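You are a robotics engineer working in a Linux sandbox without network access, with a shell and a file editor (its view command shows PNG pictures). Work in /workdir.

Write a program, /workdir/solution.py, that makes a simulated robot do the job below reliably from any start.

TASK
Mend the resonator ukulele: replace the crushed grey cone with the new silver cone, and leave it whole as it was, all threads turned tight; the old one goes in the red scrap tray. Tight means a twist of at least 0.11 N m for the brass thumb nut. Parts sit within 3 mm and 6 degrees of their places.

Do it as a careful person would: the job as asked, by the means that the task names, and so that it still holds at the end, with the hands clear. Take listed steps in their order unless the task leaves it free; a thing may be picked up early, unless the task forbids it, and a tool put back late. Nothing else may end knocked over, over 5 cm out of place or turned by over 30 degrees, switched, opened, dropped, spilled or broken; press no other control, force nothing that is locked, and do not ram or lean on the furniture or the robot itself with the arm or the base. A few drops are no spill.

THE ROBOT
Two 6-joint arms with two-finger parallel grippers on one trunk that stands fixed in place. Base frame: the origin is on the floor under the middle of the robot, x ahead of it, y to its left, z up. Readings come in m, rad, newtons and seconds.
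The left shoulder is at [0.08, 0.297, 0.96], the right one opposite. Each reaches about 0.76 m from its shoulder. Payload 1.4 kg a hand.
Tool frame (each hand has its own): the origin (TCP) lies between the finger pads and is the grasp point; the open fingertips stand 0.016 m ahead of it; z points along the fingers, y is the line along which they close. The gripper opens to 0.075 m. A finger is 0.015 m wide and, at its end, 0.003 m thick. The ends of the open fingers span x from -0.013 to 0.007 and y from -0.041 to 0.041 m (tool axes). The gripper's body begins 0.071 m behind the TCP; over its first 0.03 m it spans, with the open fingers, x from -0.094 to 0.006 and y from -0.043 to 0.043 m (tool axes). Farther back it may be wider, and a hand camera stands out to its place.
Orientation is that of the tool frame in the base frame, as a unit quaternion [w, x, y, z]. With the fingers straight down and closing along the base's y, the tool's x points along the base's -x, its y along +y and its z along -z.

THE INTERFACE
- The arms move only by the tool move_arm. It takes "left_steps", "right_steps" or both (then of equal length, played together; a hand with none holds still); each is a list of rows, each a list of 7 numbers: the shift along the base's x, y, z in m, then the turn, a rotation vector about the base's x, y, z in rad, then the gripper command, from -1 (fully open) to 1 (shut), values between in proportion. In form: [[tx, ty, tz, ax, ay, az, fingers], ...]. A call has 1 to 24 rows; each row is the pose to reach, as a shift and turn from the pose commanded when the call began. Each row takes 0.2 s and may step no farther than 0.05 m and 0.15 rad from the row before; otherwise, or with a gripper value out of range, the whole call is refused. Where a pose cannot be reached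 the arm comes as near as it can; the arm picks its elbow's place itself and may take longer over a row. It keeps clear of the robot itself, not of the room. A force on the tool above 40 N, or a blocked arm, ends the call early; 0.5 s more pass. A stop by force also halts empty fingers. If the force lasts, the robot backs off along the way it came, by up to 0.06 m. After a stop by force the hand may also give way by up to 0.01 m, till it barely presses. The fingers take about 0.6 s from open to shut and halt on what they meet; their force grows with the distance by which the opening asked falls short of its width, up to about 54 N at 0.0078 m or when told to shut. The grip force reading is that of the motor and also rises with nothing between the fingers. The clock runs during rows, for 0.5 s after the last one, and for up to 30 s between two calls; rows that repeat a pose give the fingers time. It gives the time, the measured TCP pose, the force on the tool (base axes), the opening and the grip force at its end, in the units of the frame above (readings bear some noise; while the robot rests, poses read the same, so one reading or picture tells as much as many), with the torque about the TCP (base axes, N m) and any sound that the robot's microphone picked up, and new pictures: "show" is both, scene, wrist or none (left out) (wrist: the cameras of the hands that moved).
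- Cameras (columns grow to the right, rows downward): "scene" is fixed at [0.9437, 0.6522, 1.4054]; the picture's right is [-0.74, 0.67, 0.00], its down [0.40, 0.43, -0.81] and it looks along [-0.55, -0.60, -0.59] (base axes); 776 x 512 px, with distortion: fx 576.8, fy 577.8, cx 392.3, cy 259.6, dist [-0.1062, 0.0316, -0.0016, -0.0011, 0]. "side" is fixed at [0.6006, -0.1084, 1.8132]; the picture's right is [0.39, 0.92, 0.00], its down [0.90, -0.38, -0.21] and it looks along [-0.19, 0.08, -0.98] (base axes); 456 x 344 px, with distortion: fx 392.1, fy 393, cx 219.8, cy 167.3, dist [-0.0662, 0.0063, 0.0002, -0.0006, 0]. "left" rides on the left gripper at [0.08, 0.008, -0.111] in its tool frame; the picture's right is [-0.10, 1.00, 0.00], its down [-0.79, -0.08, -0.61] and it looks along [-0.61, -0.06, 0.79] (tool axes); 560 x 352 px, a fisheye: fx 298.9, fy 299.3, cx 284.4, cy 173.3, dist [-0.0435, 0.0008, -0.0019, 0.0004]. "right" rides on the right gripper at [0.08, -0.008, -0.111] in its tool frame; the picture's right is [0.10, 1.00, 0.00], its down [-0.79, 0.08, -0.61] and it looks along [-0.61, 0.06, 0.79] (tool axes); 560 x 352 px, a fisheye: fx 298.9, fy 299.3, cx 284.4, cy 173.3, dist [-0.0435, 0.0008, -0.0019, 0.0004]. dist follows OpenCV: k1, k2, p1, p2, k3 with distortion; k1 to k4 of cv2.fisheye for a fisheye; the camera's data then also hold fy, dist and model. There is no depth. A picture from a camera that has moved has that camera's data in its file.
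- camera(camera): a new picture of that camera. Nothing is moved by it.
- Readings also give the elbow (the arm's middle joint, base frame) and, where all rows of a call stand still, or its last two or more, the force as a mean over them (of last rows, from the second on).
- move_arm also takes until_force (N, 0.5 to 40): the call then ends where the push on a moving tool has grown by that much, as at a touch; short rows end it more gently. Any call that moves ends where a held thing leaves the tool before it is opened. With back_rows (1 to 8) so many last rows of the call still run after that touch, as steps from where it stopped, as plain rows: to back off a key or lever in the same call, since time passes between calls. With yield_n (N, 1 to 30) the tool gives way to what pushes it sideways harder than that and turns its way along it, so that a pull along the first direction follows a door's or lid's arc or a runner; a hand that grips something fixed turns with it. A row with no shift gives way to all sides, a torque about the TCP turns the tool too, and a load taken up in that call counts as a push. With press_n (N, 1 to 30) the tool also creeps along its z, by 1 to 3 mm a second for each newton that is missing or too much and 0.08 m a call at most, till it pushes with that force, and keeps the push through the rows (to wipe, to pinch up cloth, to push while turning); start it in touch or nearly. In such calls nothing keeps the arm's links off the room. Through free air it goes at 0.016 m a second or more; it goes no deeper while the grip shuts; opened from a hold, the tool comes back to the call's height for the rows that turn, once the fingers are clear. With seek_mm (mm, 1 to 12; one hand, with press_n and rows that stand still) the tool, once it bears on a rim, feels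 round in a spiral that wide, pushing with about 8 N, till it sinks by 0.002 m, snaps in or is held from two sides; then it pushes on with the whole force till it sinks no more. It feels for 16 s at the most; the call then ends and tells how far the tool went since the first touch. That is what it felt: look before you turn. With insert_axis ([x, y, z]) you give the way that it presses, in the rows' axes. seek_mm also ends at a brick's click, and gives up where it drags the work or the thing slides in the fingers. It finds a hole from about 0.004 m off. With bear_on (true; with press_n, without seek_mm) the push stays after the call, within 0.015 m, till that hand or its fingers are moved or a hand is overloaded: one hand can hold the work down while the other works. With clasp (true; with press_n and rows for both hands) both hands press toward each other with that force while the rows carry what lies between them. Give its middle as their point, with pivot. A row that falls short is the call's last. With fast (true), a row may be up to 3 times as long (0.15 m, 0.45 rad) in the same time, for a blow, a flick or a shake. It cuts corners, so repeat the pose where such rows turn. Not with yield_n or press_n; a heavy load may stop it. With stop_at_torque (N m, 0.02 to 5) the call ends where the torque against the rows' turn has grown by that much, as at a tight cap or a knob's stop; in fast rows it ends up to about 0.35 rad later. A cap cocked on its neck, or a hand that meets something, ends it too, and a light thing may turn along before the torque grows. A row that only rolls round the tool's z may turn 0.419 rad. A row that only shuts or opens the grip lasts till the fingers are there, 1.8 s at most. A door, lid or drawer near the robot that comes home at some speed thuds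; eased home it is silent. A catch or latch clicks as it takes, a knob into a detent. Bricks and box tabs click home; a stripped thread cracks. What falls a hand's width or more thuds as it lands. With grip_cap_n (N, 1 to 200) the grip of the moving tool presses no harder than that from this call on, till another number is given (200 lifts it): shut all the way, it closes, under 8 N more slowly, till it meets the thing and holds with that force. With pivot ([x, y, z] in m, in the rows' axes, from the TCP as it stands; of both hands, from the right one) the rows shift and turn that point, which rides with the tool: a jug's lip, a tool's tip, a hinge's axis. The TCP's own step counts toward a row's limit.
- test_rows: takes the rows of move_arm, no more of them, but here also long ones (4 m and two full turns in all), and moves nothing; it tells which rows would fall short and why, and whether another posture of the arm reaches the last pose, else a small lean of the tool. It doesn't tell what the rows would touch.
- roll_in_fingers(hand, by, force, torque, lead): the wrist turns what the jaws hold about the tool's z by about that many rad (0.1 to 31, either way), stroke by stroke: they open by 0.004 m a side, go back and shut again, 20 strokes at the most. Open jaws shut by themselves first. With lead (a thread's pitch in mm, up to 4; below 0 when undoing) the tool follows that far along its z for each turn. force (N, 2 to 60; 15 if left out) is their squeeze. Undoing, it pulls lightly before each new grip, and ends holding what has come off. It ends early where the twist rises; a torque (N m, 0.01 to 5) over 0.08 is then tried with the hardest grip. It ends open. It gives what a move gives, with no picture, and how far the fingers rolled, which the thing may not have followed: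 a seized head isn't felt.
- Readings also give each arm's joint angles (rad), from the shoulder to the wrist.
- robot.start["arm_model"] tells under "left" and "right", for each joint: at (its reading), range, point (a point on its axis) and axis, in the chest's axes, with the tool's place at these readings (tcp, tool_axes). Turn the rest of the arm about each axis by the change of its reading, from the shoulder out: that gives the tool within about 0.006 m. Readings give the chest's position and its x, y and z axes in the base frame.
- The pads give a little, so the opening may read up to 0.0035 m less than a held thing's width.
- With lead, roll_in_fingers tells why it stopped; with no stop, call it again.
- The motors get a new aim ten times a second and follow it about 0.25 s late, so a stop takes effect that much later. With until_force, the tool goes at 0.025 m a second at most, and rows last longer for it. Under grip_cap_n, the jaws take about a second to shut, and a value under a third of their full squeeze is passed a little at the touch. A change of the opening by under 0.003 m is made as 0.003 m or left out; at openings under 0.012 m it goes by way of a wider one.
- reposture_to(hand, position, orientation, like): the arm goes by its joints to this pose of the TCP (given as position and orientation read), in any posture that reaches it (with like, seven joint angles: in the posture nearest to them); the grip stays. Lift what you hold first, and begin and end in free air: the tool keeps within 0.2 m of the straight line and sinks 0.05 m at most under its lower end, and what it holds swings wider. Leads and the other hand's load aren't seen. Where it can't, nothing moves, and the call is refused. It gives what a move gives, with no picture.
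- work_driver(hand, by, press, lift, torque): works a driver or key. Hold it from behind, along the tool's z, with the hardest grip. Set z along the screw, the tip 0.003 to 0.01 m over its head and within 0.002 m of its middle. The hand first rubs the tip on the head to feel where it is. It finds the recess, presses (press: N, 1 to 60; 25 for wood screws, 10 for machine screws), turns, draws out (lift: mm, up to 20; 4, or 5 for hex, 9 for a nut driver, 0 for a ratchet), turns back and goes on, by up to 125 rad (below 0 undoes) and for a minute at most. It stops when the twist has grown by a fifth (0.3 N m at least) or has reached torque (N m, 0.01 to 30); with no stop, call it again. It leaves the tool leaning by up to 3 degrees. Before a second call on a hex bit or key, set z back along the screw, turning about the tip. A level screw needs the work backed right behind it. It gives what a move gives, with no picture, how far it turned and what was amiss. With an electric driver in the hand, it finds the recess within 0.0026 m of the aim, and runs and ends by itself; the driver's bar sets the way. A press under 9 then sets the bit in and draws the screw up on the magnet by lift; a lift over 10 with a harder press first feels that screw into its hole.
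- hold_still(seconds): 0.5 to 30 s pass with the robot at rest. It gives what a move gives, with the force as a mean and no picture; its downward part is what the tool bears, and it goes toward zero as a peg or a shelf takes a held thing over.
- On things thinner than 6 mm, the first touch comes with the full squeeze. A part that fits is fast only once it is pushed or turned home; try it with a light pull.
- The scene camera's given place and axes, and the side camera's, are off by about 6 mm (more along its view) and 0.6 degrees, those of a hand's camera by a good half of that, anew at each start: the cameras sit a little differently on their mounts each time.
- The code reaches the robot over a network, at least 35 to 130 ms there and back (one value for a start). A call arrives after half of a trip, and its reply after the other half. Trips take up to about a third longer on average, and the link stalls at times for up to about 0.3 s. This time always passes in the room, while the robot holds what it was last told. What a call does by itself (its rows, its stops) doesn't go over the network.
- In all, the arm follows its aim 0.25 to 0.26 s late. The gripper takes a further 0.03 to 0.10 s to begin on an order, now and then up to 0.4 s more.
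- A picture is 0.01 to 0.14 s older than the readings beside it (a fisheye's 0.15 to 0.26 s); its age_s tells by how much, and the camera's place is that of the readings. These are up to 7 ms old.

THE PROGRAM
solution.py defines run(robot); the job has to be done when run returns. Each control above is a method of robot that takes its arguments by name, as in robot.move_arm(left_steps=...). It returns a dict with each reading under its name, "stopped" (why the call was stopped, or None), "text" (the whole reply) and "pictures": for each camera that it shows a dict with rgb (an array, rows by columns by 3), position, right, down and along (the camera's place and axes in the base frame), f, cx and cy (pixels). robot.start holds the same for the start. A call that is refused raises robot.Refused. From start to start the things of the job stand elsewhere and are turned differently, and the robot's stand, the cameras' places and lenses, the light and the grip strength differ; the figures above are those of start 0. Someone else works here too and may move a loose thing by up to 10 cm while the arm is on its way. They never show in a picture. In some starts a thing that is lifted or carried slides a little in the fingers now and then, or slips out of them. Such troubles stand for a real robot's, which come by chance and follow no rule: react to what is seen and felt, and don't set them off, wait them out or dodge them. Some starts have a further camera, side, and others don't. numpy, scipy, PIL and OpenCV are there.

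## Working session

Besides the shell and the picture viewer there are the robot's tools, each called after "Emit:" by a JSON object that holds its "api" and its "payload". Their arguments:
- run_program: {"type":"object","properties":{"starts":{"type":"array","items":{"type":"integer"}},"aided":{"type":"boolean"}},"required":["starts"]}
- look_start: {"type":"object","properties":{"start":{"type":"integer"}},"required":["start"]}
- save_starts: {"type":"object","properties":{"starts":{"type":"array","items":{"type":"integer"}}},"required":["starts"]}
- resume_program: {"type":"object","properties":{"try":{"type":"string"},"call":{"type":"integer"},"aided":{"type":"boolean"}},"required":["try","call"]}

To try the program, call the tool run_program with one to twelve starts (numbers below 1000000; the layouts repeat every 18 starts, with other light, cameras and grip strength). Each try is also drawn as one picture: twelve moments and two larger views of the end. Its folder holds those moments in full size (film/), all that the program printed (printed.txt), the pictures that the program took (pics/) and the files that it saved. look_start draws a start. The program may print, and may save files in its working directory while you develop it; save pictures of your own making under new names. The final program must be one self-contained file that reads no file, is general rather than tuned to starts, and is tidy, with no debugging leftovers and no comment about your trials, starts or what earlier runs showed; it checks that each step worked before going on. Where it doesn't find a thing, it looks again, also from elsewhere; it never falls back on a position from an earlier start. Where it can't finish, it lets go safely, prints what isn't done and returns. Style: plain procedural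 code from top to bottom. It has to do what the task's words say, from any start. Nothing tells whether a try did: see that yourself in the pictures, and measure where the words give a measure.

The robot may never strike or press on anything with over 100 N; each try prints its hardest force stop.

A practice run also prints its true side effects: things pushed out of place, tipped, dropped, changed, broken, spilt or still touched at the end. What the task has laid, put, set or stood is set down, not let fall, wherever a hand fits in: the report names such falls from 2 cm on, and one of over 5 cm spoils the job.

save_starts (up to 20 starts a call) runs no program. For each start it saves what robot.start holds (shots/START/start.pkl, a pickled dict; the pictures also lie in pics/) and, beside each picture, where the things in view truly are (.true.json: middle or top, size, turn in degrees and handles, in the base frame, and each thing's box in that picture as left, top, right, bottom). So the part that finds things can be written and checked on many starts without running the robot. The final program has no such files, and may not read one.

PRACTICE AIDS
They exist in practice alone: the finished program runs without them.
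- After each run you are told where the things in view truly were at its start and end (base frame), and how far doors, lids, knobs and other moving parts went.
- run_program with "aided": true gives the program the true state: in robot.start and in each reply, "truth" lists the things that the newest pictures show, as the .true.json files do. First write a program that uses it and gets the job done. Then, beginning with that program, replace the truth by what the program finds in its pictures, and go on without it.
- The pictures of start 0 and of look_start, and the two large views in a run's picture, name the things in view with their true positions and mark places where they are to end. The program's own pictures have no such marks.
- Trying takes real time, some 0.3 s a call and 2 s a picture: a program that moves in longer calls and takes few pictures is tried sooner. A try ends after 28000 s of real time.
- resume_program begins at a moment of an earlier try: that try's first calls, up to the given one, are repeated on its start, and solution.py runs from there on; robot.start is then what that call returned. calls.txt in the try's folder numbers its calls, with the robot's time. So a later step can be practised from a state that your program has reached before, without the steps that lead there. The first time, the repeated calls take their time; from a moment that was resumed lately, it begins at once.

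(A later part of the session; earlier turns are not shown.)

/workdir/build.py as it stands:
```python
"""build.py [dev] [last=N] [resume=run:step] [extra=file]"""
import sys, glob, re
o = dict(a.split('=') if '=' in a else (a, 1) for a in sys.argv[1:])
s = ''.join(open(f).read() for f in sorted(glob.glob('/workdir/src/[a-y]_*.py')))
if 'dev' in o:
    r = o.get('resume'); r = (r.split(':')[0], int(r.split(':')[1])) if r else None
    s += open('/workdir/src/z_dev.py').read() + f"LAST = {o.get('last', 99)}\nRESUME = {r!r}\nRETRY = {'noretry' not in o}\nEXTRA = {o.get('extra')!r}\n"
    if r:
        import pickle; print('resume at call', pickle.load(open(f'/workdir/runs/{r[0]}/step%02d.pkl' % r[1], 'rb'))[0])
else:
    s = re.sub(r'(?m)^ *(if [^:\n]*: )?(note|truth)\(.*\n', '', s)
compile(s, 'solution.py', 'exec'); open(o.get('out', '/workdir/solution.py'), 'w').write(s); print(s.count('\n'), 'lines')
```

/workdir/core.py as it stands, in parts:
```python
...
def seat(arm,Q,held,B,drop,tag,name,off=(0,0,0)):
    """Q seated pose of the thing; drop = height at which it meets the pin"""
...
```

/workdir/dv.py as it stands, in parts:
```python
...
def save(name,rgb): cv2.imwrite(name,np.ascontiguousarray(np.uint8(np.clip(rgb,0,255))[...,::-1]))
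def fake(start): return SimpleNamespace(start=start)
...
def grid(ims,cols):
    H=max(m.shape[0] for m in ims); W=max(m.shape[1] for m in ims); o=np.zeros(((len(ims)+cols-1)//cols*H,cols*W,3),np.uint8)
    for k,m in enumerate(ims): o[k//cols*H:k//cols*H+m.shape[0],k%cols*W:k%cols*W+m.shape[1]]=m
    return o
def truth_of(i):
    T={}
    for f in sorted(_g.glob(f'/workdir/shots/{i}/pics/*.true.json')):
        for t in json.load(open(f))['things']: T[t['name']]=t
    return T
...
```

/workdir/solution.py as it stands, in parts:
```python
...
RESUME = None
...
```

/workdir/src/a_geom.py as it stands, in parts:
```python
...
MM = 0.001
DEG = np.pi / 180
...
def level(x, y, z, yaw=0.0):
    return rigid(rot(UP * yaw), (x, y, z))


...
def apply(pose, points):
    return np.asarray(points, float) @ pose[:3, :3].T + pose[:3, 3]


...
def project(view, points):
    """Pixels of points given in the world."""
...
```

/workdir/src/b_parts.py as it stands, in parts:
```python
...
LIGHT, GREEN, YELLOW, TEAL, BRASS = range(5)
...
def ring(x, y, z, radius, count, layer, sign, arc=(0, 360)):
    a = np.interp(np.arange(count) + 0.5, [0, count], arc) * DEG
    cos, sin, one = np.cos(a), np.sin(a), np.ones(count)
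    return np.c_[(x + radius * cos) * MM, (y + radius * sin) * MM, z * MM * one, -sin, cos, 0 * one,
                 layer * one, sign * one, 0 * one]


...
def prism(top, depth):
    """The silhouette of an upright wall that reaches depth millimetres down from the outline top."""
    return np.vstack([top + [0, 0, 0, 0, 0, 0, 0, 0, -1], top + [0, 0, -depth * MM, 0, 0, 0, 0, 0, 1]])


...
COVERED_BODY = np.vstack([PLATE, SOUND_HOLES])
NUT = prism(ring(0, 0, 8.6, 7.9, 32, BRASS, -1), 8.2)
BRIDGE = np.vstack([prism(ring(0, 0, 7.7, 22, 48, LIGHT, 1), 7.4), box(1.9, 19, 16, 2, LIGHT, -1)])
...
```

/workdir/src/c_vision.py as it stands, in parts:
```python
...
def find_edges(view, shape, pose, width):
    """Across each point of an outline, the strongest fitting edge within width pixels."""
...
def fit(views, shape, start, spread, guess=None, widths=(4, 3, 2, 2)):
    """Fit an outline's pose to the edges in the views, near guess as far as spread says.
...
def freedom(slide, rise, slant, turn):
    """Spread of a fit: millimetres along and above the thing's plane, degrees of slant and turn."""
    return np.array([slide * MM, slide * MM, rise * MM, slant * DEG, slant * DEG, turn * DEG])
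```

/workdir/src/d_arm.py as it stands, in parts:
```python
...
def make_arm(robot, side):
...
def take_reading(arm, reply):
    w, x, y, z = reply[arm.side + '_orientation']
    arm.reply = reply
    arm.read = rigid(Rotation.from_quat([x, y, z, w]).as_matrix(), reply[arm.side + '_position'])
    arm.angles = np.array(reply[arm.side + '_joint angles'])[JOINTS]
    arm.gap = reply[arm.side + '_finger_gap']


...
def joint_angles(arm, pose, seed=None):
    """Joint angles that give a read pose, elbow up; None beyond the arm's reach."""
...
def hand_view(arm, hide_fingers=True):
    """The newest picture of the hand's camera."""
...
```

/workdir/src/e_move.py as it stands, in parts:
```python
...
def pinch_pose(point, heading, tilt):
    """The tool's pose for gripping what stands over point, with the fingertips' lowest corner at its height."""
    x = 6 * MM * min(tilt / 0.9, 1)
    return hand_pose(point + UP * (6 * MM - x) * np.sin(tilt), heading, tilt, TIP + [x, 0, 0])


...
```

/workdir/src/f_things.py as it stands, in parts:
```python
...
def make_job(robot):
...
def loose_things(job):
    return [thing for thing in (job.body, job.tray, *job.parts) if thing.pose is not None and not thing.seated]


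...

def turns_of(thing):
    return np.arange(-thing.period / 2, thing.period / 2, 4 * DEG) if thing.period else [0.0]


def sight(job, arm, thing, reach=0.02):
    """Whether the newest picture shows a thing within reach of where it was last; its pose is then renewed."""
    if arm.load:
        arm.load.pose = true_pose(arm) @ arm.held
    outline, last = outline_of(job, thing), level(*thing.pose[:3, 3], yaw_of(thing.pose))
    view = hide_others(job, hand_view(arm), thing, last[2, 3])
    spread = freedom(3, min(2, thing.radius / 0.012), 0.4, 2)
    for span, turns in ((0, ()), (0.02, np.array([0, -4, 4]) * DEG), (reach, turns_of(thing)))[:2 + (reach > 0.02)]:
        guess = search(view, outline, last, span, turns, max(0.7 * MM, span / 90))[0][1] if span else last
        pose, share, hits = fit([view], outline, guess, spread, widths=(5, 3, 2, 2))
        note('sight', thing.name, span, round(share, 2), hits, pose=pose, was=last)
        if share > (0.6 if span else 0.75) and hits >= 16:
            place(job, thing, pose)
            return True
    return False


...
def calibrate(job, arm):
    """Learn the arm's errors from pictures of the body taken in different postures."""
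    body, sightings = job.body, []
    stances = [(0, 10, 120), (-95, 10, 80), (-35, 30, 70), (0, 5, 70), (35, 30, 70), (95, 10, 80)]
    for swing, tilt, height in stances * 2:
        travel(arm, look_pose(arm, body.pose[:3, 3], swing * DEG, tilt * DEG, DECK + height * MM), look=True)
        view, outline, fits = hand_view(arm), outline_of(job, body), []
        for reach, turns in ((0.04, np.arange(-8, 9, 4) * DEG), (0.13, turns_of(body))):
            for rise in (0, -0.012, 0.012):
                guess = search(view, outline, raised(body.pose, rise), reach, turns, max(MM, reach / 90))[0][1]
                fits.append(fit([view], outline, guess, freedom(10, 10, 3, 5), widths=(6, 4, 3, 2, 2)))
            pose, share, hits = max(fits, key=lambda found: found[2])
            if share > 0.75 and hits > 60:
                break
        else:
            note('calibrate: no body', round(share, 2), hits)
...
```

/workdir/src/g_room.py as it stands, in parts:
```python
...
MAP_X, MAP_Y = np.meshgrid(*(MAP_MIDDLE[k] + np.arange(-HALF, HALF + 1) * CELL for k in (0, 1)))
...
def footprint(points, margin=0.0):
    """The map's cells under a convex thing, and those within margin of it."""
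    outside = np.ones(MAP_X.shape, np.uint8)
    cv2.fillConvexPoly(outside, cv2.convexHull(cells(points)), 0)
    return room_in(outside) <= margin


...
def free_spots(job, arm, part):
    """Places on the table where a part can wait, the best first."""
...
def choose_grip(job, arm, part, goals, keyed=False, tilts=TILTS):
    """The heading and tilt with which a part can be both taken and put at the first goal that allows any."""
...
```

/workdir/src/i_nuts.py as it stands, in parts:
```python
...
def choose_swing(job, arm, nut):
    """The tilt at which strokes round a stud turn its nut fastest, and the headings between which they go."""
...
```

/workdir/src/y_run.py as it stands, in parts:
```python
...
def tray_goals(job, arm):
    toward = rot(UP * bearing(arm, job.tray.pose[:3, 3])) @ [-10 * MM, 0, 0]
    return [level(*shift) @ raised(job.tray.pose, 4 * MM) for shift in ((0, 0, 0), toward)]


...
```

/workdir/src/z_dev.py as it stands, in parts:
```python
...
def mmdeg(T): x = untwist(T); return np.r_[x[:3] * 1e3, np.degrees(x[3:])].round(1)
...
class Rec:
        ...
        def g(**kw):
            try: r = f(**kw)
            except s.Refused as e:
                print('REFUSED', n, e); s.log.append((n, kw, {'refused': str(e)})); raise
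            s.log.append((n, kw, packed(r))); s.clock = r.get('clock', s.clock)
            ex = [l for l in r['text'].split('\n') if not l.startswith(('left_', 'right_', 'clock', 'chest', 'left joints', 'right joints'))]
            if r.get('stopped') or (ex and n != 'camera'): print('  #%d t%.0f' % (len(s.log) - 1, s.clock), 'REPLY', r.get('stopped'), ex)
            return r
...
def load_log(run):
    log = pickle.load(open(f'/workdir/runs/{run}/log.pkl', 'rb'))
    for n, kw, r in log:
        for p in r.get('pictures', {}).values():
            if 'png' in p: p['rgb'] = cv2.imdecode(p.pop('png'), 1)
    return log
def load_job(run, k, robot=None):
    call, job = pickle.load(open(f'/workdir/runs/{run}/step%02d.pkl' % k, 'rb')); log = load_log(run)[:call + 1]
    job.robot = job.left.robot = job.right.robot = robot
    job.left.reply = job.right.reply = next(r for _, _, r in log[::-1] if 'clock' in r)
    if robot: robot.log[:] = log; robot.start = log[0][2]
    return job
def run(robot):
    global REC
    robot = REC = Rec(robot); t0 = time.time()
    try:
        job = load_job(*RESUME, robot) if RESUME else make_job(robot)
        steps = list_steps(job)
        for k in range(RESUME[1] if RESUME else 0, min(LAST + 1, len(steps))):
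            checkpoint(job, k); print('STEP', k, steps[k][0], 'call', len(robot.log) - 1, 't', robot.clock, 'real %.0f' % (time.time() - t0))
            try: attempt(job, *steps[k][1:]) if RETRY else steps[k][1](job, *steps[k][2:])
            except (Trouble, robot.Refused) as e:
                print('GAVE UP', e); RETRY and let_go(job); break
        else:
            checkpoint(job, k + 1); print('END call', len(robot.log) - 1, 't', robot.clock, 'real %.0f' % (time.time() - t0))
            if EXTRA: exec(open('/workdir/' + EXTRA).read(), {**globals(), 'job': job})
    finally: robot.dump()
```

View /workdir/v/a.png

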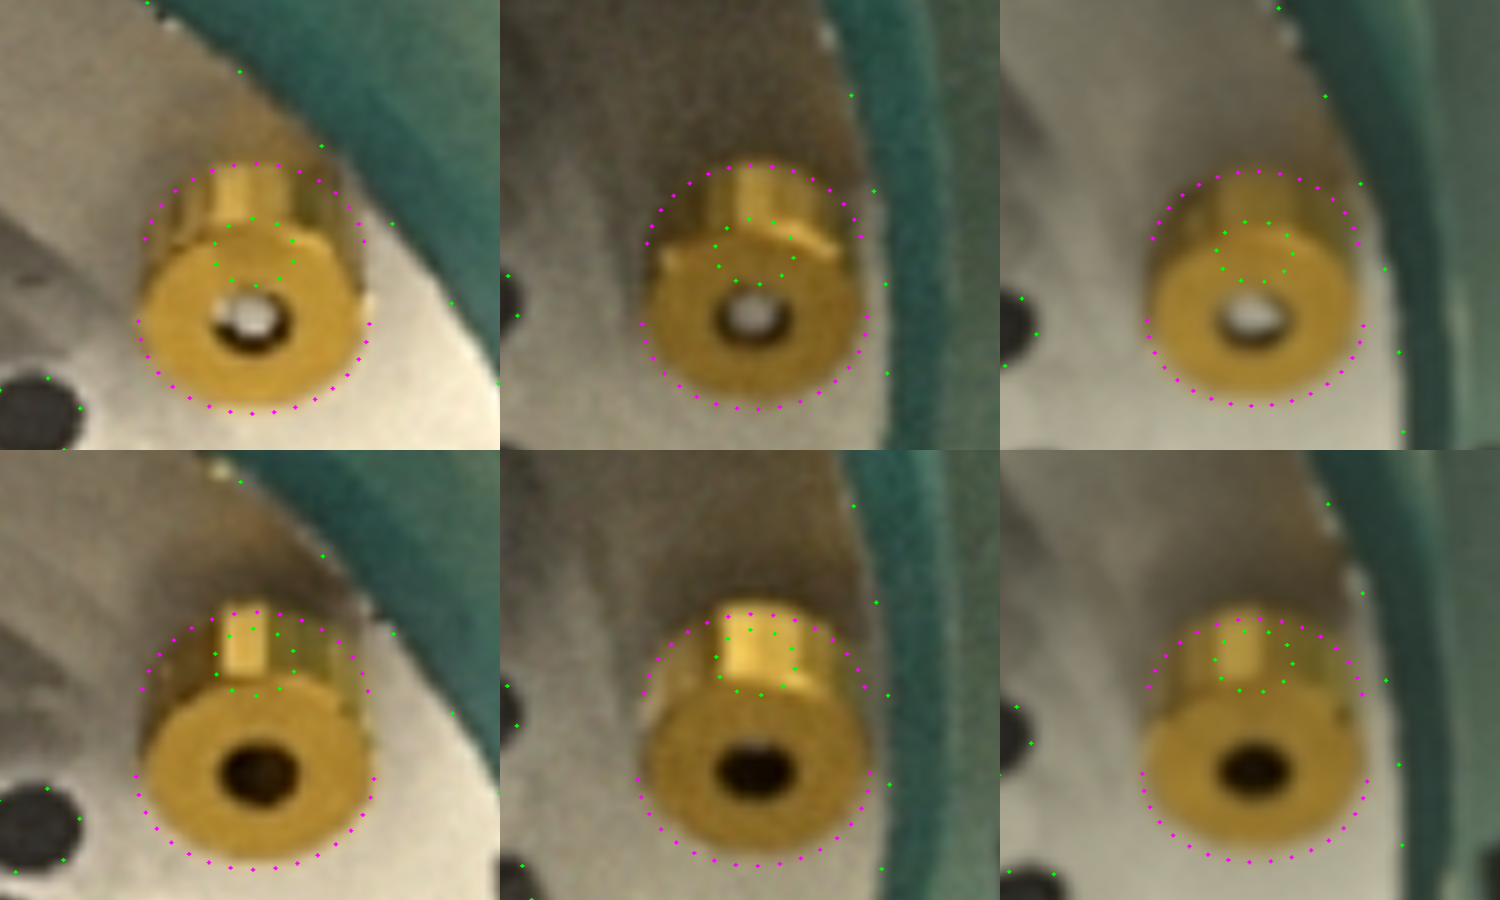

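```bash
cd /workdir && cat > t31.py <<'EOF'
from dv import *
def note(*a,**k): pass
import dv; dv.note=note
data=[]
for run in ('018_start10','018_start4','018_start7'):
    log=load_log(run); job=load_job(run,1); arm=job.left
    calls=[i for i,(n,kw,r) in enumerate(log) if i>=24 and 'left' in r.get('pictures',{})]
    for c in calls:
        take_reading(arm,log[c][2]); sight(job,arm,job.body)
        v=hand_view(arm); nut=job.nuts[0]
        z=1.9 if c==24 else 6.9
        data.append((v,job.body.pose@level(*nut.seat[:2,3],z*MM),c))
def shape(p): return np.vstack([ring(0,0,p[0],p[1],32,BRASS,-1)+[0,0,0,0,0,0,0,0,-1], ring(0,0,p[2],p[3],32,BRASS,-1)+[0,0,0,0,0,0,0,0,1]])
p=np.array([8.6,7.9,0.4,7.9])
for it in range(3):
    E=[find_edges(v,shape(p),T,3) for v,T,c in data]
    def res(p): return np.concatenate([((project(v,apply(T,shape(p)[:,:3]))-e[0])*e[1]).sum(1)[e[3]] for (v,T,c),e in zip(data,E)])
    r=least_squares(res,p,loss='soft_l1',f_scale=0.5); p=r.x; print(p,np.median(abs(r.fun)))
for v,T,c in data:
    pose,share,hits=fit([v],shape(p),T,freedom(0.3,4,0.1,0.01)); print(c,round(share,2),hits,mmdeg(inv(T)@pose)[:3])
log=load_log('018_start7')
for i in range(60,76):
    n,kw,r=log[i]; print(i,n,len(kw.get('left_steps',[])),r['clock'],r['left_position'],r['left_finger_gap'],r['left_finger_force'],r['left_ft_force'],[ (t['centre']) for t in r.get('truth',[]) if 'nut' in t['name']][:1])
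EOF
python3 t31.py
```

```text
[ 7.829  7.583 -2.763  6.938] 0.40540168513979086
[ 7.741  7.641 -2.905  7.042] 0.4173620419803815
[ 7.735  7.643 -2.9    7.044] 0.41895266290233296
24 0.78 25 [ 0.1 -0.1  0.7]
42 0.94 30 [-0.2  0.1  0. ]
51 0.94 30 [-0.2  0.1  0.1]
59 0.94 30 [-0.1  0.1  0.4]
67 0.91 29 [-0.2  0.1  0.2]
24 0.91 29 [ 0.1 -0.   0. ]
43 0.94 30 [-0.1 -0.1 -0.4]
52 0.84 27 [-0.3 -0.1 -0.1]
61 0.78 25 [-0.3 -0.  -0.1]
70 0.81 26 [-0.2 -0.1  0.1]
24 0.72 23 [0.1 0.1 0.2]
42 1.0 32 [ 0.   0.1 -0.4]
52 0.81 26 [ 0.1  0.1 -0.2]
61 0.97 31 [-0.1  0.  -0.5]
71 0.97 31 [ 0.2 -0.   0.1]
60 move_arm 5 185.0 [0.5546, 0.2358, 0.821] 0.023 0.0 [-1.1, 0.7, -0.8] [[0.556, 0.234, 0.81]]
61 move_arm 3 186.2 [0.5571, 0.2367, 0.8522] 0.028 0.2 [-1.4, 0.2, -0.1] [[0.556, 0.234, 0.81]]
62 move_arm 3 187.5 [0.5574, 0.2381, 0.8232] 0.028 0.0 [-1.1, 0.6, 0.2] [[0.556, 0.234, 0.81]]
63 move_arm 2 188.5 [0.5561, 0.2373, 0.8195] 0.028 0.0 [0.7, 0.1, 0.9] [[0.556, 0.234, 0.81]]
64 move_arm 15 192.2 [0.5572, 0.2319, 0.8221] 0.0146 37.4 [3.5, -0.6, 1.2] [[0.556, 0.234, 0.81]]
65 move_arm 20 196.8 [0.5574, 0.232, 0.8228] 0.0145 13.6 [2.9, -0.4, 5.5] [[0.557, 0.234, 0.81]]
66 move_arm 20 201.9 [0.5573, 0.2324, 0.8227] 0.0147 18.3 [-2.4, 0.1, 0.5] [[0.557, 0.235, 0.812]]
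67 move_arm 20 206.5 [0.557, 0.2321, 0.8228] 0.015 16.6 [-3.1, -0.3, -0.1] [[0.557, 0.234, 0.811]]
68 move_arm 20 211.2 [0.5568, 0.2315, 0.8223] 0.0151 19.0 [2.3, 0.3, 0.4] [[0.556, 0.234, 0.811]]
69 move_arm 20 215.8 [0.5571, 0.2314, 0.822] 0.0151 19.6 [-2.2, 0.7, -0.2] [[0.557, 0.234, 0.812]]
70 move_arm 5 217.5 [0.5583, 0.2374, 0.8222] 0.0231 0.1 [0.8, 0.0, 0.7] [[0.557, 0.234, 0.81]]
71 move_arm 3 218.7 [0.5573, 0.238, 0.8486] 0.0281 0.1 [-0.2, 0.0, -1.1] [[0.557, 0.234, 0.81]]
72 move_arm 2 219.7 [0.5577, 0.2373, 0.8236] 0.0281 0.1 [0.9, -0.2, 0.7] [[0.557, 0.234, 0.81]]
73 move_arm 2 220.7 [0.5562, 0.2365, 0.82] 0.0281 0.0 [1.1, 0.9, 0.0] [[0.557, 0.234, 0.81]]
74 move_arm 15 224.4 [0.5582, 0.2317, 0.8231] 0.0143 35.9 [-1.9, 0.6, -0.5] [[0.558, 0.236, 0.813]]
75 move_arm 20 229.1 [0.5565, 0.2332, 0.8215] 0.0123 0.1 [1.5, 0.6, -0.2] [[0.59, 0.254, 0.747]]
```

View /workdir/runs/018_start7/film.png

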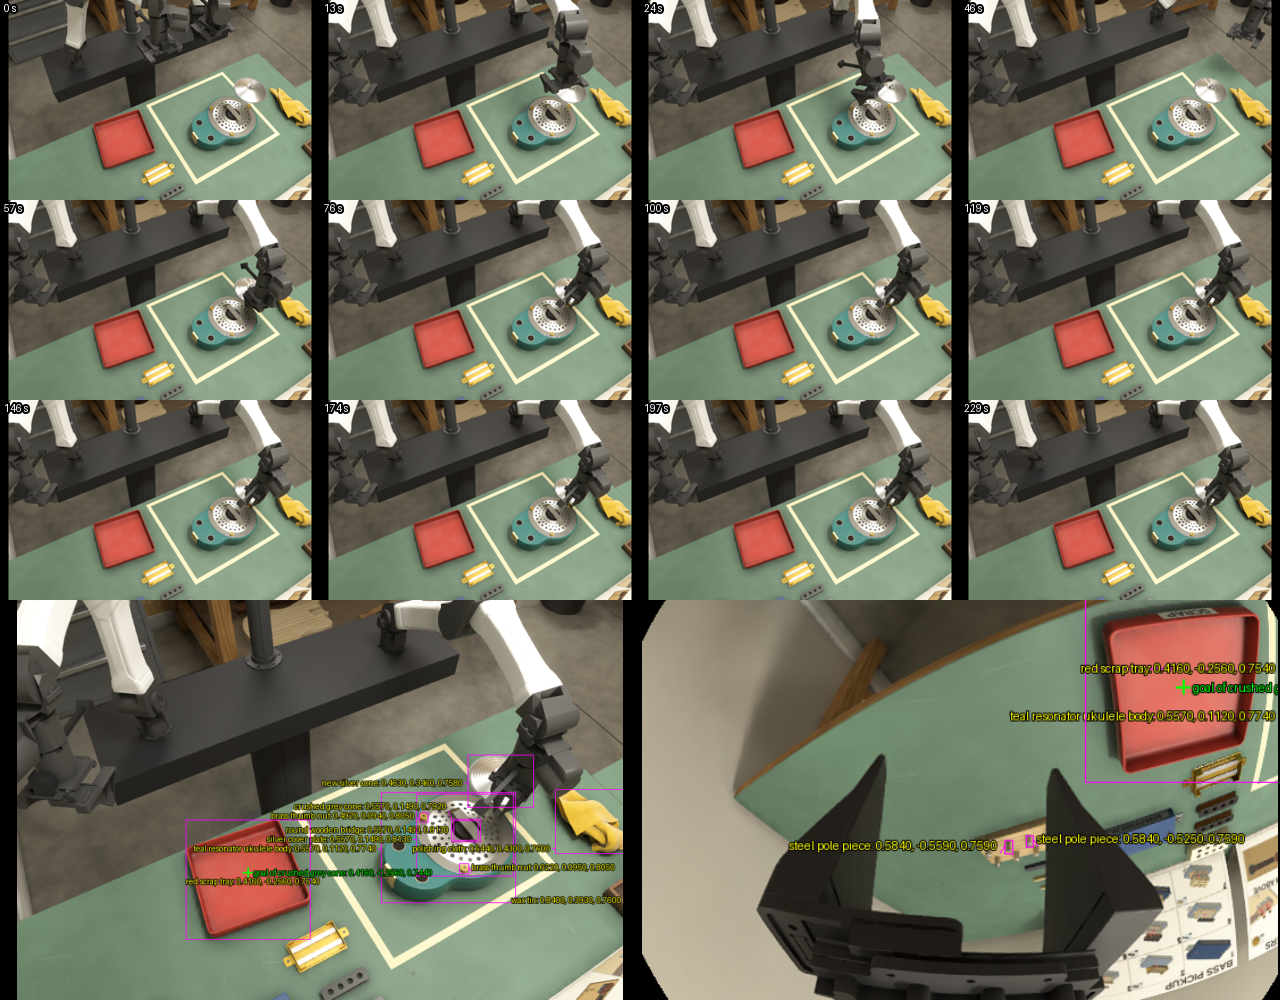

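```bash
cd /workdir && python3 - <<'EOF'
import re
def sub(f,a,b,n=1):
    s=open(f).read(); assert s.count(a)>=1,(f,a); open(f,'w').write(s.replace(a,b) if n==0 else s.replace(a,b,n))
sub('src/b_parts.py',"NUT = prism(ring(0, 0, 8.6, 7.9, 32, BRASS, -1), 8.2)","NUT = prism(ring(0, 0, 7.8, 7.6, 32, BRASS, -1), 9.3)")
sub('src/f_things.py',"""def turns_of(thing):
    return np.arange(-thing.period / 2, thing.period / 2, 4 * DEG) if thing.period else [0.0]
""","""def turns_of(thing, span=2 * np.pi):
    \"\"\"Turns to try; their step divides that of the plate's rings of holes, so no hole is favoured over the next.\"\"\"
    count = int(min(thing.period, span) / (6 * DEG))
    return np.arange(-count, count + 1) * 3 * DEG
""")
sub('src/f_things.py',"""    for span, turns in ((0, ()), (0.02, np.array([0, -4, 4]) * DEG), (reach, turns_of(thing)))[:2 + (reach > 0.02)]:""",
"""    for span, turns in ((0, ()), (0.02, turns_of(thing, 0.7)), (reach, turns_of(thing)))[:2 + (reach > 0.02)]:""")
sub('src/f_things.py',"((0.04, np.arange(-8, 9, 4) * DEG), (0.13, turns_of(body))):","((0.04, turns_of(body, 0.7)), (0.13, turns_of(body)))[not sightings:]:")
sub('src/z_dev.py',"job = load_job(*RESUME, robot) if RESUME else make_job(robot)","""if RESUME:
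            import glob
            def far(d):
                j = pickle.load(open(d + '/step%02d.pkl' % RESUME[1], 'rb'))[1]
                return norm(j.left.read[:3, 3] - robot.start['left_position']) + norm(j.right.read[:3, 3] - robot.start['right_position'])
            d = min((f.rsplit('/', 1)[0] for f in glob.glob(f'/workdir/runs/{RESUME[0]}*/step%02d.pkl' % RESUME[1])), key=far); print('resumed from', d, far(d))
        job = load_job(d.split('/')[-1], RESUME[1], robot) if RESUME else make_job(robot)""")
sub('build.py',"""        import pickle; print('resume at call', pickle.load(open(f'/workdir/runs/{r[0]}/step%02d.pkl' % r[1], 'rb'))[0])""",
"""        import pickle
        for f in sorted(glob.glob(f'/workdir/runs/{r[0]}*/step%02d.pkl' % r[1])): print(f.split('/')[3], 'resume at call', pickle.load(open(f, 'rb'))[0])""")
EOF
cat > t32.py <<'EOF'
from dv import *
import sys
ims=[]
for run in sys.argv[1:]:
    job=load_job(run,1); arm=job.left; print('=====',run,'body',mmdeg(job.body.pose)[[0,1,5]])
    im=np.zeros(MAP_X.shape+(3,),np.uint8); im[job.flat]=(60,90,60); im[job.mat]=(80,160,80); im[job.clutter]=(150,60,60)
    for t in loose_things(job): im[footprint(apply(t.pose,t.hull[0]))]=(120,120,200)
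    for nut in job.nuts:
        choose_swing(job,arm,nut); s=free_spots(job,arm,nut); g=choose_grip(job,arm,nut,s); nut.seated=False; nut.pose=g.goal
        im[footprint(apply(g.goal,nut.hull[0]))]=(255,200,0)
    for part in (job.plate,job.bridge):
        try: g=choose_grip(job,arm,part,free_spots(job,arm,part))
        except Trouble as e: print('!!!',e); continue
        part.seated=False; part.pose=g.goal; im[footprint(apply(g.goal,part.hull[0]))]=(255,255,255) if part is job.plate else (200,130,60)
    for a in (job.left,job.right):
        try: choose_grip(job,a,job.old_cone,tray_goals(job,a))
        except Trouble as e: print(a.side,e)
    job.old_cone.seated=False; job.old_cone.pose=job.tray.pose
    try: choose_grip(job,arm,job.new_cone,[job.body.pose@job.new_cone.seat])
    except Trouble as e: print('!!!',e)
    far=np.hypot(MAP_X-arm.pivots[0,0],MAP_Y-arm.pivots[0,1])
    for r in (0.5,0.6): im[abs(far-r)<0.002]=(255,0,255)
    im=im[30:280,60:260].transpose(1,0,2)[::-1,::-1]; im=cv2.resize(im,None,fx=2,fy=2,interpolation=cv2.INTER_NEAREST); cv2.putText(im,run,(5,15),0,0.5,(255,255,255)); ims.append(im)
save('v/a.png',grid(ims,3))
EOF
time python3 t32.py 017_start0 017_start1 017_start4 017_start5 017_start7 017_start9 017_start12 017_start13 017_start16 | cut -c1-110
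```

```text
===== 017_start0 body [511.4 197.  -92.8]
 swing 10 -116 112
 grip left thumb nut swing 0 tilt 10 [442. 312. 740.   0.   0.   0.]
 swing 20 -56 56
 grip left thumb nut swing 0 tilt 20 [398.  80. 740.   0.   0.   0.]
 swing 10 -116 112
 grip left thumb nut swing 0 tilt 10 [418.  36. 740.   0.   0.   0.]
 grip left cover plate swing 10 tilt 50 [718. 268. 740.   0.   0.   0.]
 grip left bridge swing 10 tilt 10 [402. 392. 740.   0.   0.   0.]
left the crushed cone cannot be taken where it is to go
right the crushed cone cannot be taken where it is to go
 grip left new cone swing 0 tilt 10 [511.4 197.  774.2   0.1   0.  -92.8]
===== 017_start1 body [475.7 236.5 -64.2]
 swing 10 -116 112
 grip left thumb nut swing 0 tilt 10 [414. 356. 740.   0.   0.   0.]
 swing 15 -112 112
 grip left thumb nut swing 0 tilt 15 [510. 388. 740.   0.   0.   0.]
 swing 10 -116 112
 grip left thumb nut swing 0 tilt 10 [450.  64. 740.   0.   0.   0.]
 grip left cover plate swing 35 tilt 10 [322.  96. 740.   0.   0.   0.]
 grip left bridge swing 35 tilt 10 [478. 440. 740.   0.   0.   0.]
left the crushed cone cannot be taken where it is to go
right the crushed cone cannot be taken where it is to go
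 grip left new cone swing -75 tilt 10 [475.6 236.5 774.2  -0.1   0.  -64.2]
===== 017_start4 body [445.4 148.3 -98.2]
 swing 10 -112 116
 grip left thumb nut swing 0 tilt 10 [370. 260. 740.   0.   0.   0.]
 swing 10 -112 116
 grip left thumb nut swing 0 tilt 10 [366. -36. 740.   0.   0.   0.]
 swing 10 -112 116
 grip left thumb nut swing 0 tilt 10 [338.   0. 740.   0.   0.   0.]
 grip left cover plate swing 13 tilt 30 [638. 244. 740.   0.   0.   0.]
 grip left bridge swing 13 tilt 10 [354. 344. 740.   0.   0.   0.]
 grip left crushed cone swing 0 tilt 45 [ 432. -224.  744.    0.    0.   11.]
 grip right crushed cone swing 0 tilt 35 [ 432. -224.  744.    0.    0.   11.]
 grip left new cone swing 0 tilt 10 [445.4 148.3 774.6  -0.   -0.  -98.2]
===== 017_start5 body [ 489.4  134.4 -120.2]
 swing 10 -116 112
 grip left thumb nut swing 0 tilt 10 [518. 264. 740.   0.   0.   0.]
 swing 20 -80 80
 grip left thumb nut swing 0 tilt 20 [370. -36. 740.   0.   0.   0.]
 swing 10 -116 112
 grip left thumb nut swing 0 tilt 10 [350. 140. 740.   0.   0.   0.]
 grip left cover plate swing -9 tilt 35 [654. 252. 740.   0.   0.   0.]
 grip left bridge swing -9 tilt 10 [386. 240. 740.   0.   0.   0.]
left the crushed cone cannot be taken where it is to go
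 grip right crushed cone swing 0 tilt 35 [ 444. -284.  744.    0.    0.    3.]
 grip left new cone swing 0 tilt 10 [ 489.4  134.4  774.    -0.2    0.2 -120.2]
===== 017_start7 body [555.5 156.4 -88.2]
 swing 10 -112 116
 grip left thumb nut swing 0 tilt 10 [454. 244. 740.   0.   0.   0.]
 swing 40 -48 48
 grip left thumb nut swing 0 tilt 35 [422. 128. 740.   0.   0.   0.]
 swing 10 -112 116
 grip left thumb nut swing 0 tilt 10 [422. 172. 740.   0.   0.   0.]
 grip left cover plate swing 18 tilt 15 [390.   0. 740.   0.   0.   0.]
 grip left bridge swing 18 tilt 15 [394. 224. 740.   0.   0.   0.]
 grip left crushed cone swing 0 tilt 45 [ 414.6 -251.6  744.     0.     0.    -5. ]
right the crushed cone cannot be taken where it is to go
 grip left new cone swing 0 tilt 15 [555.5 156.4 773.9   0.1   0.  -88.2]
===== 017_start9 body [455.  137.4 -53.5]
 swing 10 -112 112
 grip left thumb nut swing 0 tilt 15 [370. 240. 740.   0.   0.   0.]
 swing 15 -104 104
 grip left thumb nut swing 0 tilt 15 [502. 268. 740.   0.   0.   0.]
 swing 10 -112 112
 grip left thumb nut swing 0 tilt 10 [406.   4. 740.   0.   0.   0.]
 grip left cover plate swing 59 tilt 30 [630. 252. 740.   0.   0.   0.]
 grip left bridge swing 59 tilt 10 [358.  28. 740.   0.   0.   0.]
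 grip left crushed cone swing 0 tilt 40 [ 432. -212.  744.    0.    0.   -1.]
 grip right crushed cone swing 0 tilt 30 [ 432. -212.  744.    0.    0.   -1.]
 grip left new cone swing 0 tilt 10 [455.  137.4 774.   -0.1   0.1 -53.5]
===== 017_start12 body [418.8 146.9 -54.7]
 swing 10 -112 116
 grip left thumb nut swing 0 tilt 10 [390. 280. 740.   0.   0.   0.]
 swing 10 -112 112
 grip left thumb nut swing 0 tilt 10 [378.   8. 740.   0.   0.   0.]
 swing 10 -112 112
 grip left thumb nut swing 0 tilt 10 [342.  36. 740.   0.   0.   0.]
 grip left cover plate swing 58 tilt 10 [510. 348. 740.   0.   0.   0.]
 grip left bridge swing 58 tilt 10 [286.  76. 740.   0.   0.   0.]
left the crushed cone cannot be taken where it is to go
 grip right crushed cone swing 0 tilt 30 [ 588. -194.  744.    0.    0.   31.]
 grip left new cone swing -60 tilt 10 [418.7 146.8 774.2  -0.2   0.  -54.7]
===== 017_start13 body [456.2  82.6 -54.4]
 swing 10 -108 116
 grip left thumb nut swing 0 tilt 15 [414. 212. 740.   0.   0.   0.]
 swing 20 -68 68
 grip left thumb nut swing 0 tilt 20 [330. 136. 740.   0.   0.   0.]
 swing 10 -108 116
 grip left thumb nut swing 0 tilt 10 [326.  92. 740.   0.   0.   0.]
 grip left cover plate swing 64 tilt 10 [514. 300. 740.   0.   0.   0.]
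 grip left bridge swing 64 tilt 10 [498. 444. 740.   0.   0.   0.]
left the crushed cone cannot be taken where it is to go
right the crushed cone cannot be taken where it is to go
 grip left new cone swing 0 tilt 10 [456.2  82.6 773.6  -0.2   0.1 -54.4]
===== 017_start16 body [546.1 120.1 -98.4]
 swing 15 -104 104
 grip left thumb nut swing 0 tilt 15 [426. 188. 740.   0.   0.   0.]
 swing 40 -52 52
 grip left thumb nut swing 0 tilt 35 [422.  24. 740.   0.   0.   0.]
 swing 10 -108 116
 grip left thumb nut swing 0 tilt 10 [414.  76. 740.   0.   0.   0.]
 grip left cover plate swing 12 tilt 15 [454. 320. 740.   0.   0.   0.]
 grip left bridge swing 12 tilt 15 [394. 132. 740.   0.   0.   0.]
 grip left crushed cone swing 0 tilt 25 [ 291. -203.  744.    0.    0.    3.]
 grip right crushed cone swing 0 tilt 45 [ 291. -203.  744.    0.    0.    3.]
 grip left new cone swing 40 tilt 15 [546.1 120.1 774.1  -0.   -0.  -98.4]
real	0m34.898s
user	0m35.452s
sys	0m0.307s
```

View /workdir/v/a.png

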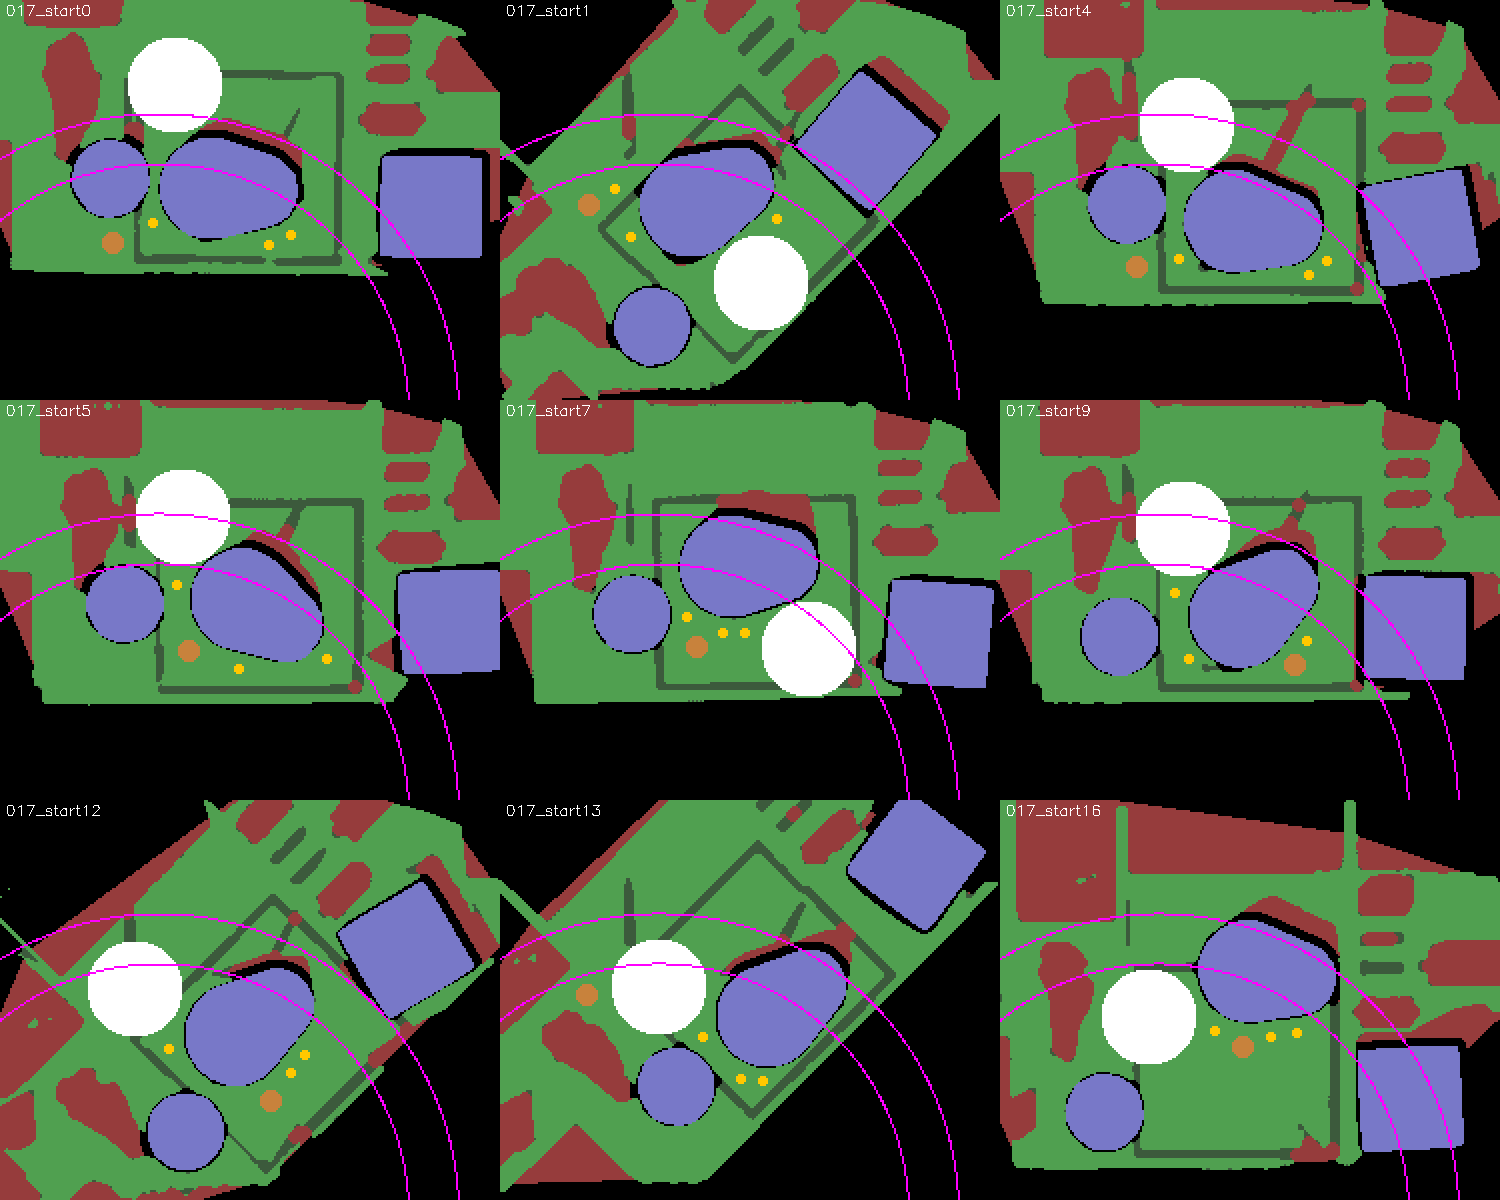

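```bash
cd /workdir && cat > t33.py <<'EOF'
from dv import *
for i in range(18):
    T=truth_of(i); st=pickle.load(open(f'shots/{i}/start.pkl','rb')); r=fake(st)
    L,R=make_arm(r,'left'),make_arm(r,'right')
    w=np.array(T['silver cover plate']['centre'][:2]); t=np.array(T['red scrap tray']['centre'][:2])
    d=lambda a,p: norm(p-a.pivots[0,:2])
    print(i,'well',w,'tray',t,T['red scrap tray']['yaw'],'| L well %.3f tray %.3f | R well %.3f tray %.3f | best %.3f'%(d(L,w),d(L,t),d(R,w),d(R,t),min(max(d(L,w),d(L,t)-.015),max(d(R,w),d(R,t)-.015))))
print(L.pivots,L.limits)
for el in (0.62,0.4):
  for z in (0.765,0.80,0.85,0.87):
    row=[]
    for tilt in (10,20,30,35,40,45,50):
        rr=0.4
        while True:
            a=joint_angles(L,pinch_pose(np.r_[L.pivots[0,:2]+[rr,0],z],0,tilt*DEG))
            if a is None or a[2]<el: break
            rr+=0.002
        row.append(round(rr,3))
    print(el,z,row)
EOF
python3 t33.py
```

```text
0 well [0.51  0.203] tray [ 0.479 -0.241] -90.0 | L well 0.460 tray 0.684 | R well 0.675 tray 0.423 | best 0.669
1 well [0.468 0.236] tray [ 0.603 -0.118] -41.0 | L well 0.413 tray 0.685 | R well 0.674 tray 0.573 | best 0.670
2 well [0.374 0.106] tray [ 0.323 -0.22 ] -94.0 | L well 0.369 tray 0.583 | R well 0.513 tray 0.275 | best 0.513
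3 well [0.45  0.145] tray [ 0.32  -0.267] -82.0 | L well 0.420 tray 0.624 | R well 0.592 tray 0.262 | best 0.592
4 well [0.456 0.149] tray [ 0.424 -0.226] -80.0 | L well 0.424 tray 0.640 | R well 0.599 tray 0.371 | best 0.599
5 well [0.499 0.131] tray [ 0.44  -0.285] -87.0 | L well 0.470 tray 0.698 | R well 0.615 tray 0.380 | best 0.615
6 well [0.403 0.098] tray [ 0.629 -0.155] -58.0 | L well 0.398 tray 0.729 | R well 0.525 tray 0.587 | best 0.572
7 well [0.556 0.149] tray [ 0.416 -0.256] -97.0 | L well 0.519 tray 0.660 | R well 0.669 tray 0.359 | best 0.645
8 well [0.477 0.179] tray [ 0.278 -0.208] -78.0 | L well 0.434 tray 0.553 | R well 0.635 tray 0.237 | best 0.538
9 well [0.46  0.134] tray [ 0.423 -0.211] -90.0 | L well 0.433 tray 0.627 | R well 0.590 tray 0.374 | best 0.590
10 well [0.356 0.138] tray [ 0.345 -0.202] -89.0 | L well 0.337 tray 0.577 | R well 0.529 tray 0.301 | best 0.529
11 well [0.457 0.143] tray [ 0.345 -0.211] -90.0 | L well 0.427 tray 0.585 | R well 0.595 tray 0.299 | best 0.570
12 well [0.429 0.143] tray [ 0.593 -0.19 ] -60.0 | L well 0.401 tray 0.724 | R well 0.577 tray 0.544 | best 0.577Traceback (most recent call last):
  File "/workdir/t33.py", line 5, in <module>
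    w=np.array(T['silver cover plate']['centre'][:2]); t=np.array(T['red scrap tray']['centre'][:2])
                                                                  ~^^^^^^^^^^^^^^^^^^
KeyError: 'red scrap tray'
```

```bash
cd /workdir && sed -i "s/    w=np.array(T\['silver/    T.setdefault('red scrap tray',{'centre':[0.757,-0.21],'yaw':0}); w=np.array(T['silver/" t33.py && python3 t33.py | tail -32
```

```text
5 well [0.499 0.131] tray [ 0.44  -0.285] -87.0 | L well 0.470 tray 0.698 | R well 0.615 tray 0.380 | best 0.615
6 well [0.403 0.098] tray [ 0.629 -0.155] -58.0 | L well 0.398 tray 0.729 | R well 0.525 tray 0.587 | best 0.572
7 well [0.556 0.149] tray [ 0.416 -0.256] -97.0 | L well 0.519 tray 0.660 | R well 0.669 tray 0.359 | best 0.645
8 well [0.477 0.179] tray [ 0.278 -0.208] -78.0 | L well 0.434 tray 0.553 | R well 0.635 tray 0.237 | best 0.538
9 well [0.46  0.134] tray [ 0.423 -0.211] -90.0 | L well 0.433 tray 0.627 | R well 0.590 tray 0.374 | best 0.590
10 well [0.356 0.138] tray [ 0.345 -0.202] -89.0 | L well 0.337 tray 0.577 | R well 0.529 tray 0.301 | best 0.529
11 well [0.457 0.143] tray [ 0.345 -0.211] -90.0 | L well 0.427 tray 0.585 | R well 0.595 tray 0.299 | best 0.570
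12 well [0.429 0.143] tray [ 0.593 -0.19 ] -60.0 | L well 0.401 tray 0.724 | R well 0.577 tray 0.544 | best 0.577
13 well [0.462 0.083] tray [ 0.757 -0.21 ] 0 | L well 0.457 tray 0.863 | R well 0.555 tray 0.703 | best 0.688
14 well [0.48  0.165] tray [ 0.448 -0.288] -88.0 | L well 0.441 tray 0.705 | R well 0.627 tray 0.388 | best 0.627
15 well [0.428 0.134] tray [ 0.452 -0.235] -92.0 | L well 0.404 tray 0.664 | R well 0.569 tray 0.397 | best 0.569
16 well [0.533 0.121] tray [ 0.301 -0.193] -88.0 | L well 0.506 tray 0.549 | R well 0.633 tray 0.264 | best 0.534
17 well [0.371 0.139] tray [ 0.578 -0.113] -41.0 | L well 0.350 tray 0.663 | R well 0.538 tray 0.551 | best 0.538
[[0.06  0.3   0.919]
 [0.079 0.295 0.96 ]
 [0.128 0.283 1.219]
 [0.371 0.22  1.244]
 [0.41  0.211 1.171]
 [0.372 0.221 1.135]] [[-2.583  3.019]
 [-1.536  2.059]
 [ 0.035  3.054]
 [-1.536  1.536]
 [ 0.035  3.107]
 [-2.059  2.059]]
0.62 0.765 [0.524, 0.568, 0.612, 0.634, 0.654, 0.674, 0.692]
0.62 0.8 [0.518, 0.562, 0.608, 0.63, 0.65, 0.672, 0.69]
0.62 0.85 [0.504, 0.55, 0.596, 0.62, 0.642, 0.664, 0.684]
0.62 0.87 [0.498, 0.544, 0.59, 0.614, 0.636, 0.658, 0.68]
0.4 0.765 [0.532, 0.576, 0.62, 0.642, 0.662, 0.682, 0.7]
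0.4 0.8 [0.526, 0.57, 0.616, 0.638, 0.658, 0.678, 0.698]
0.4 0.85 [0.512, 0.558, 0.604, 0.626, 0.65, 0.67, 0.692]
0.4 0.87 [0.506, 0.552, 0.598, 0.622, 0.644, 0.666, 0.688]
```

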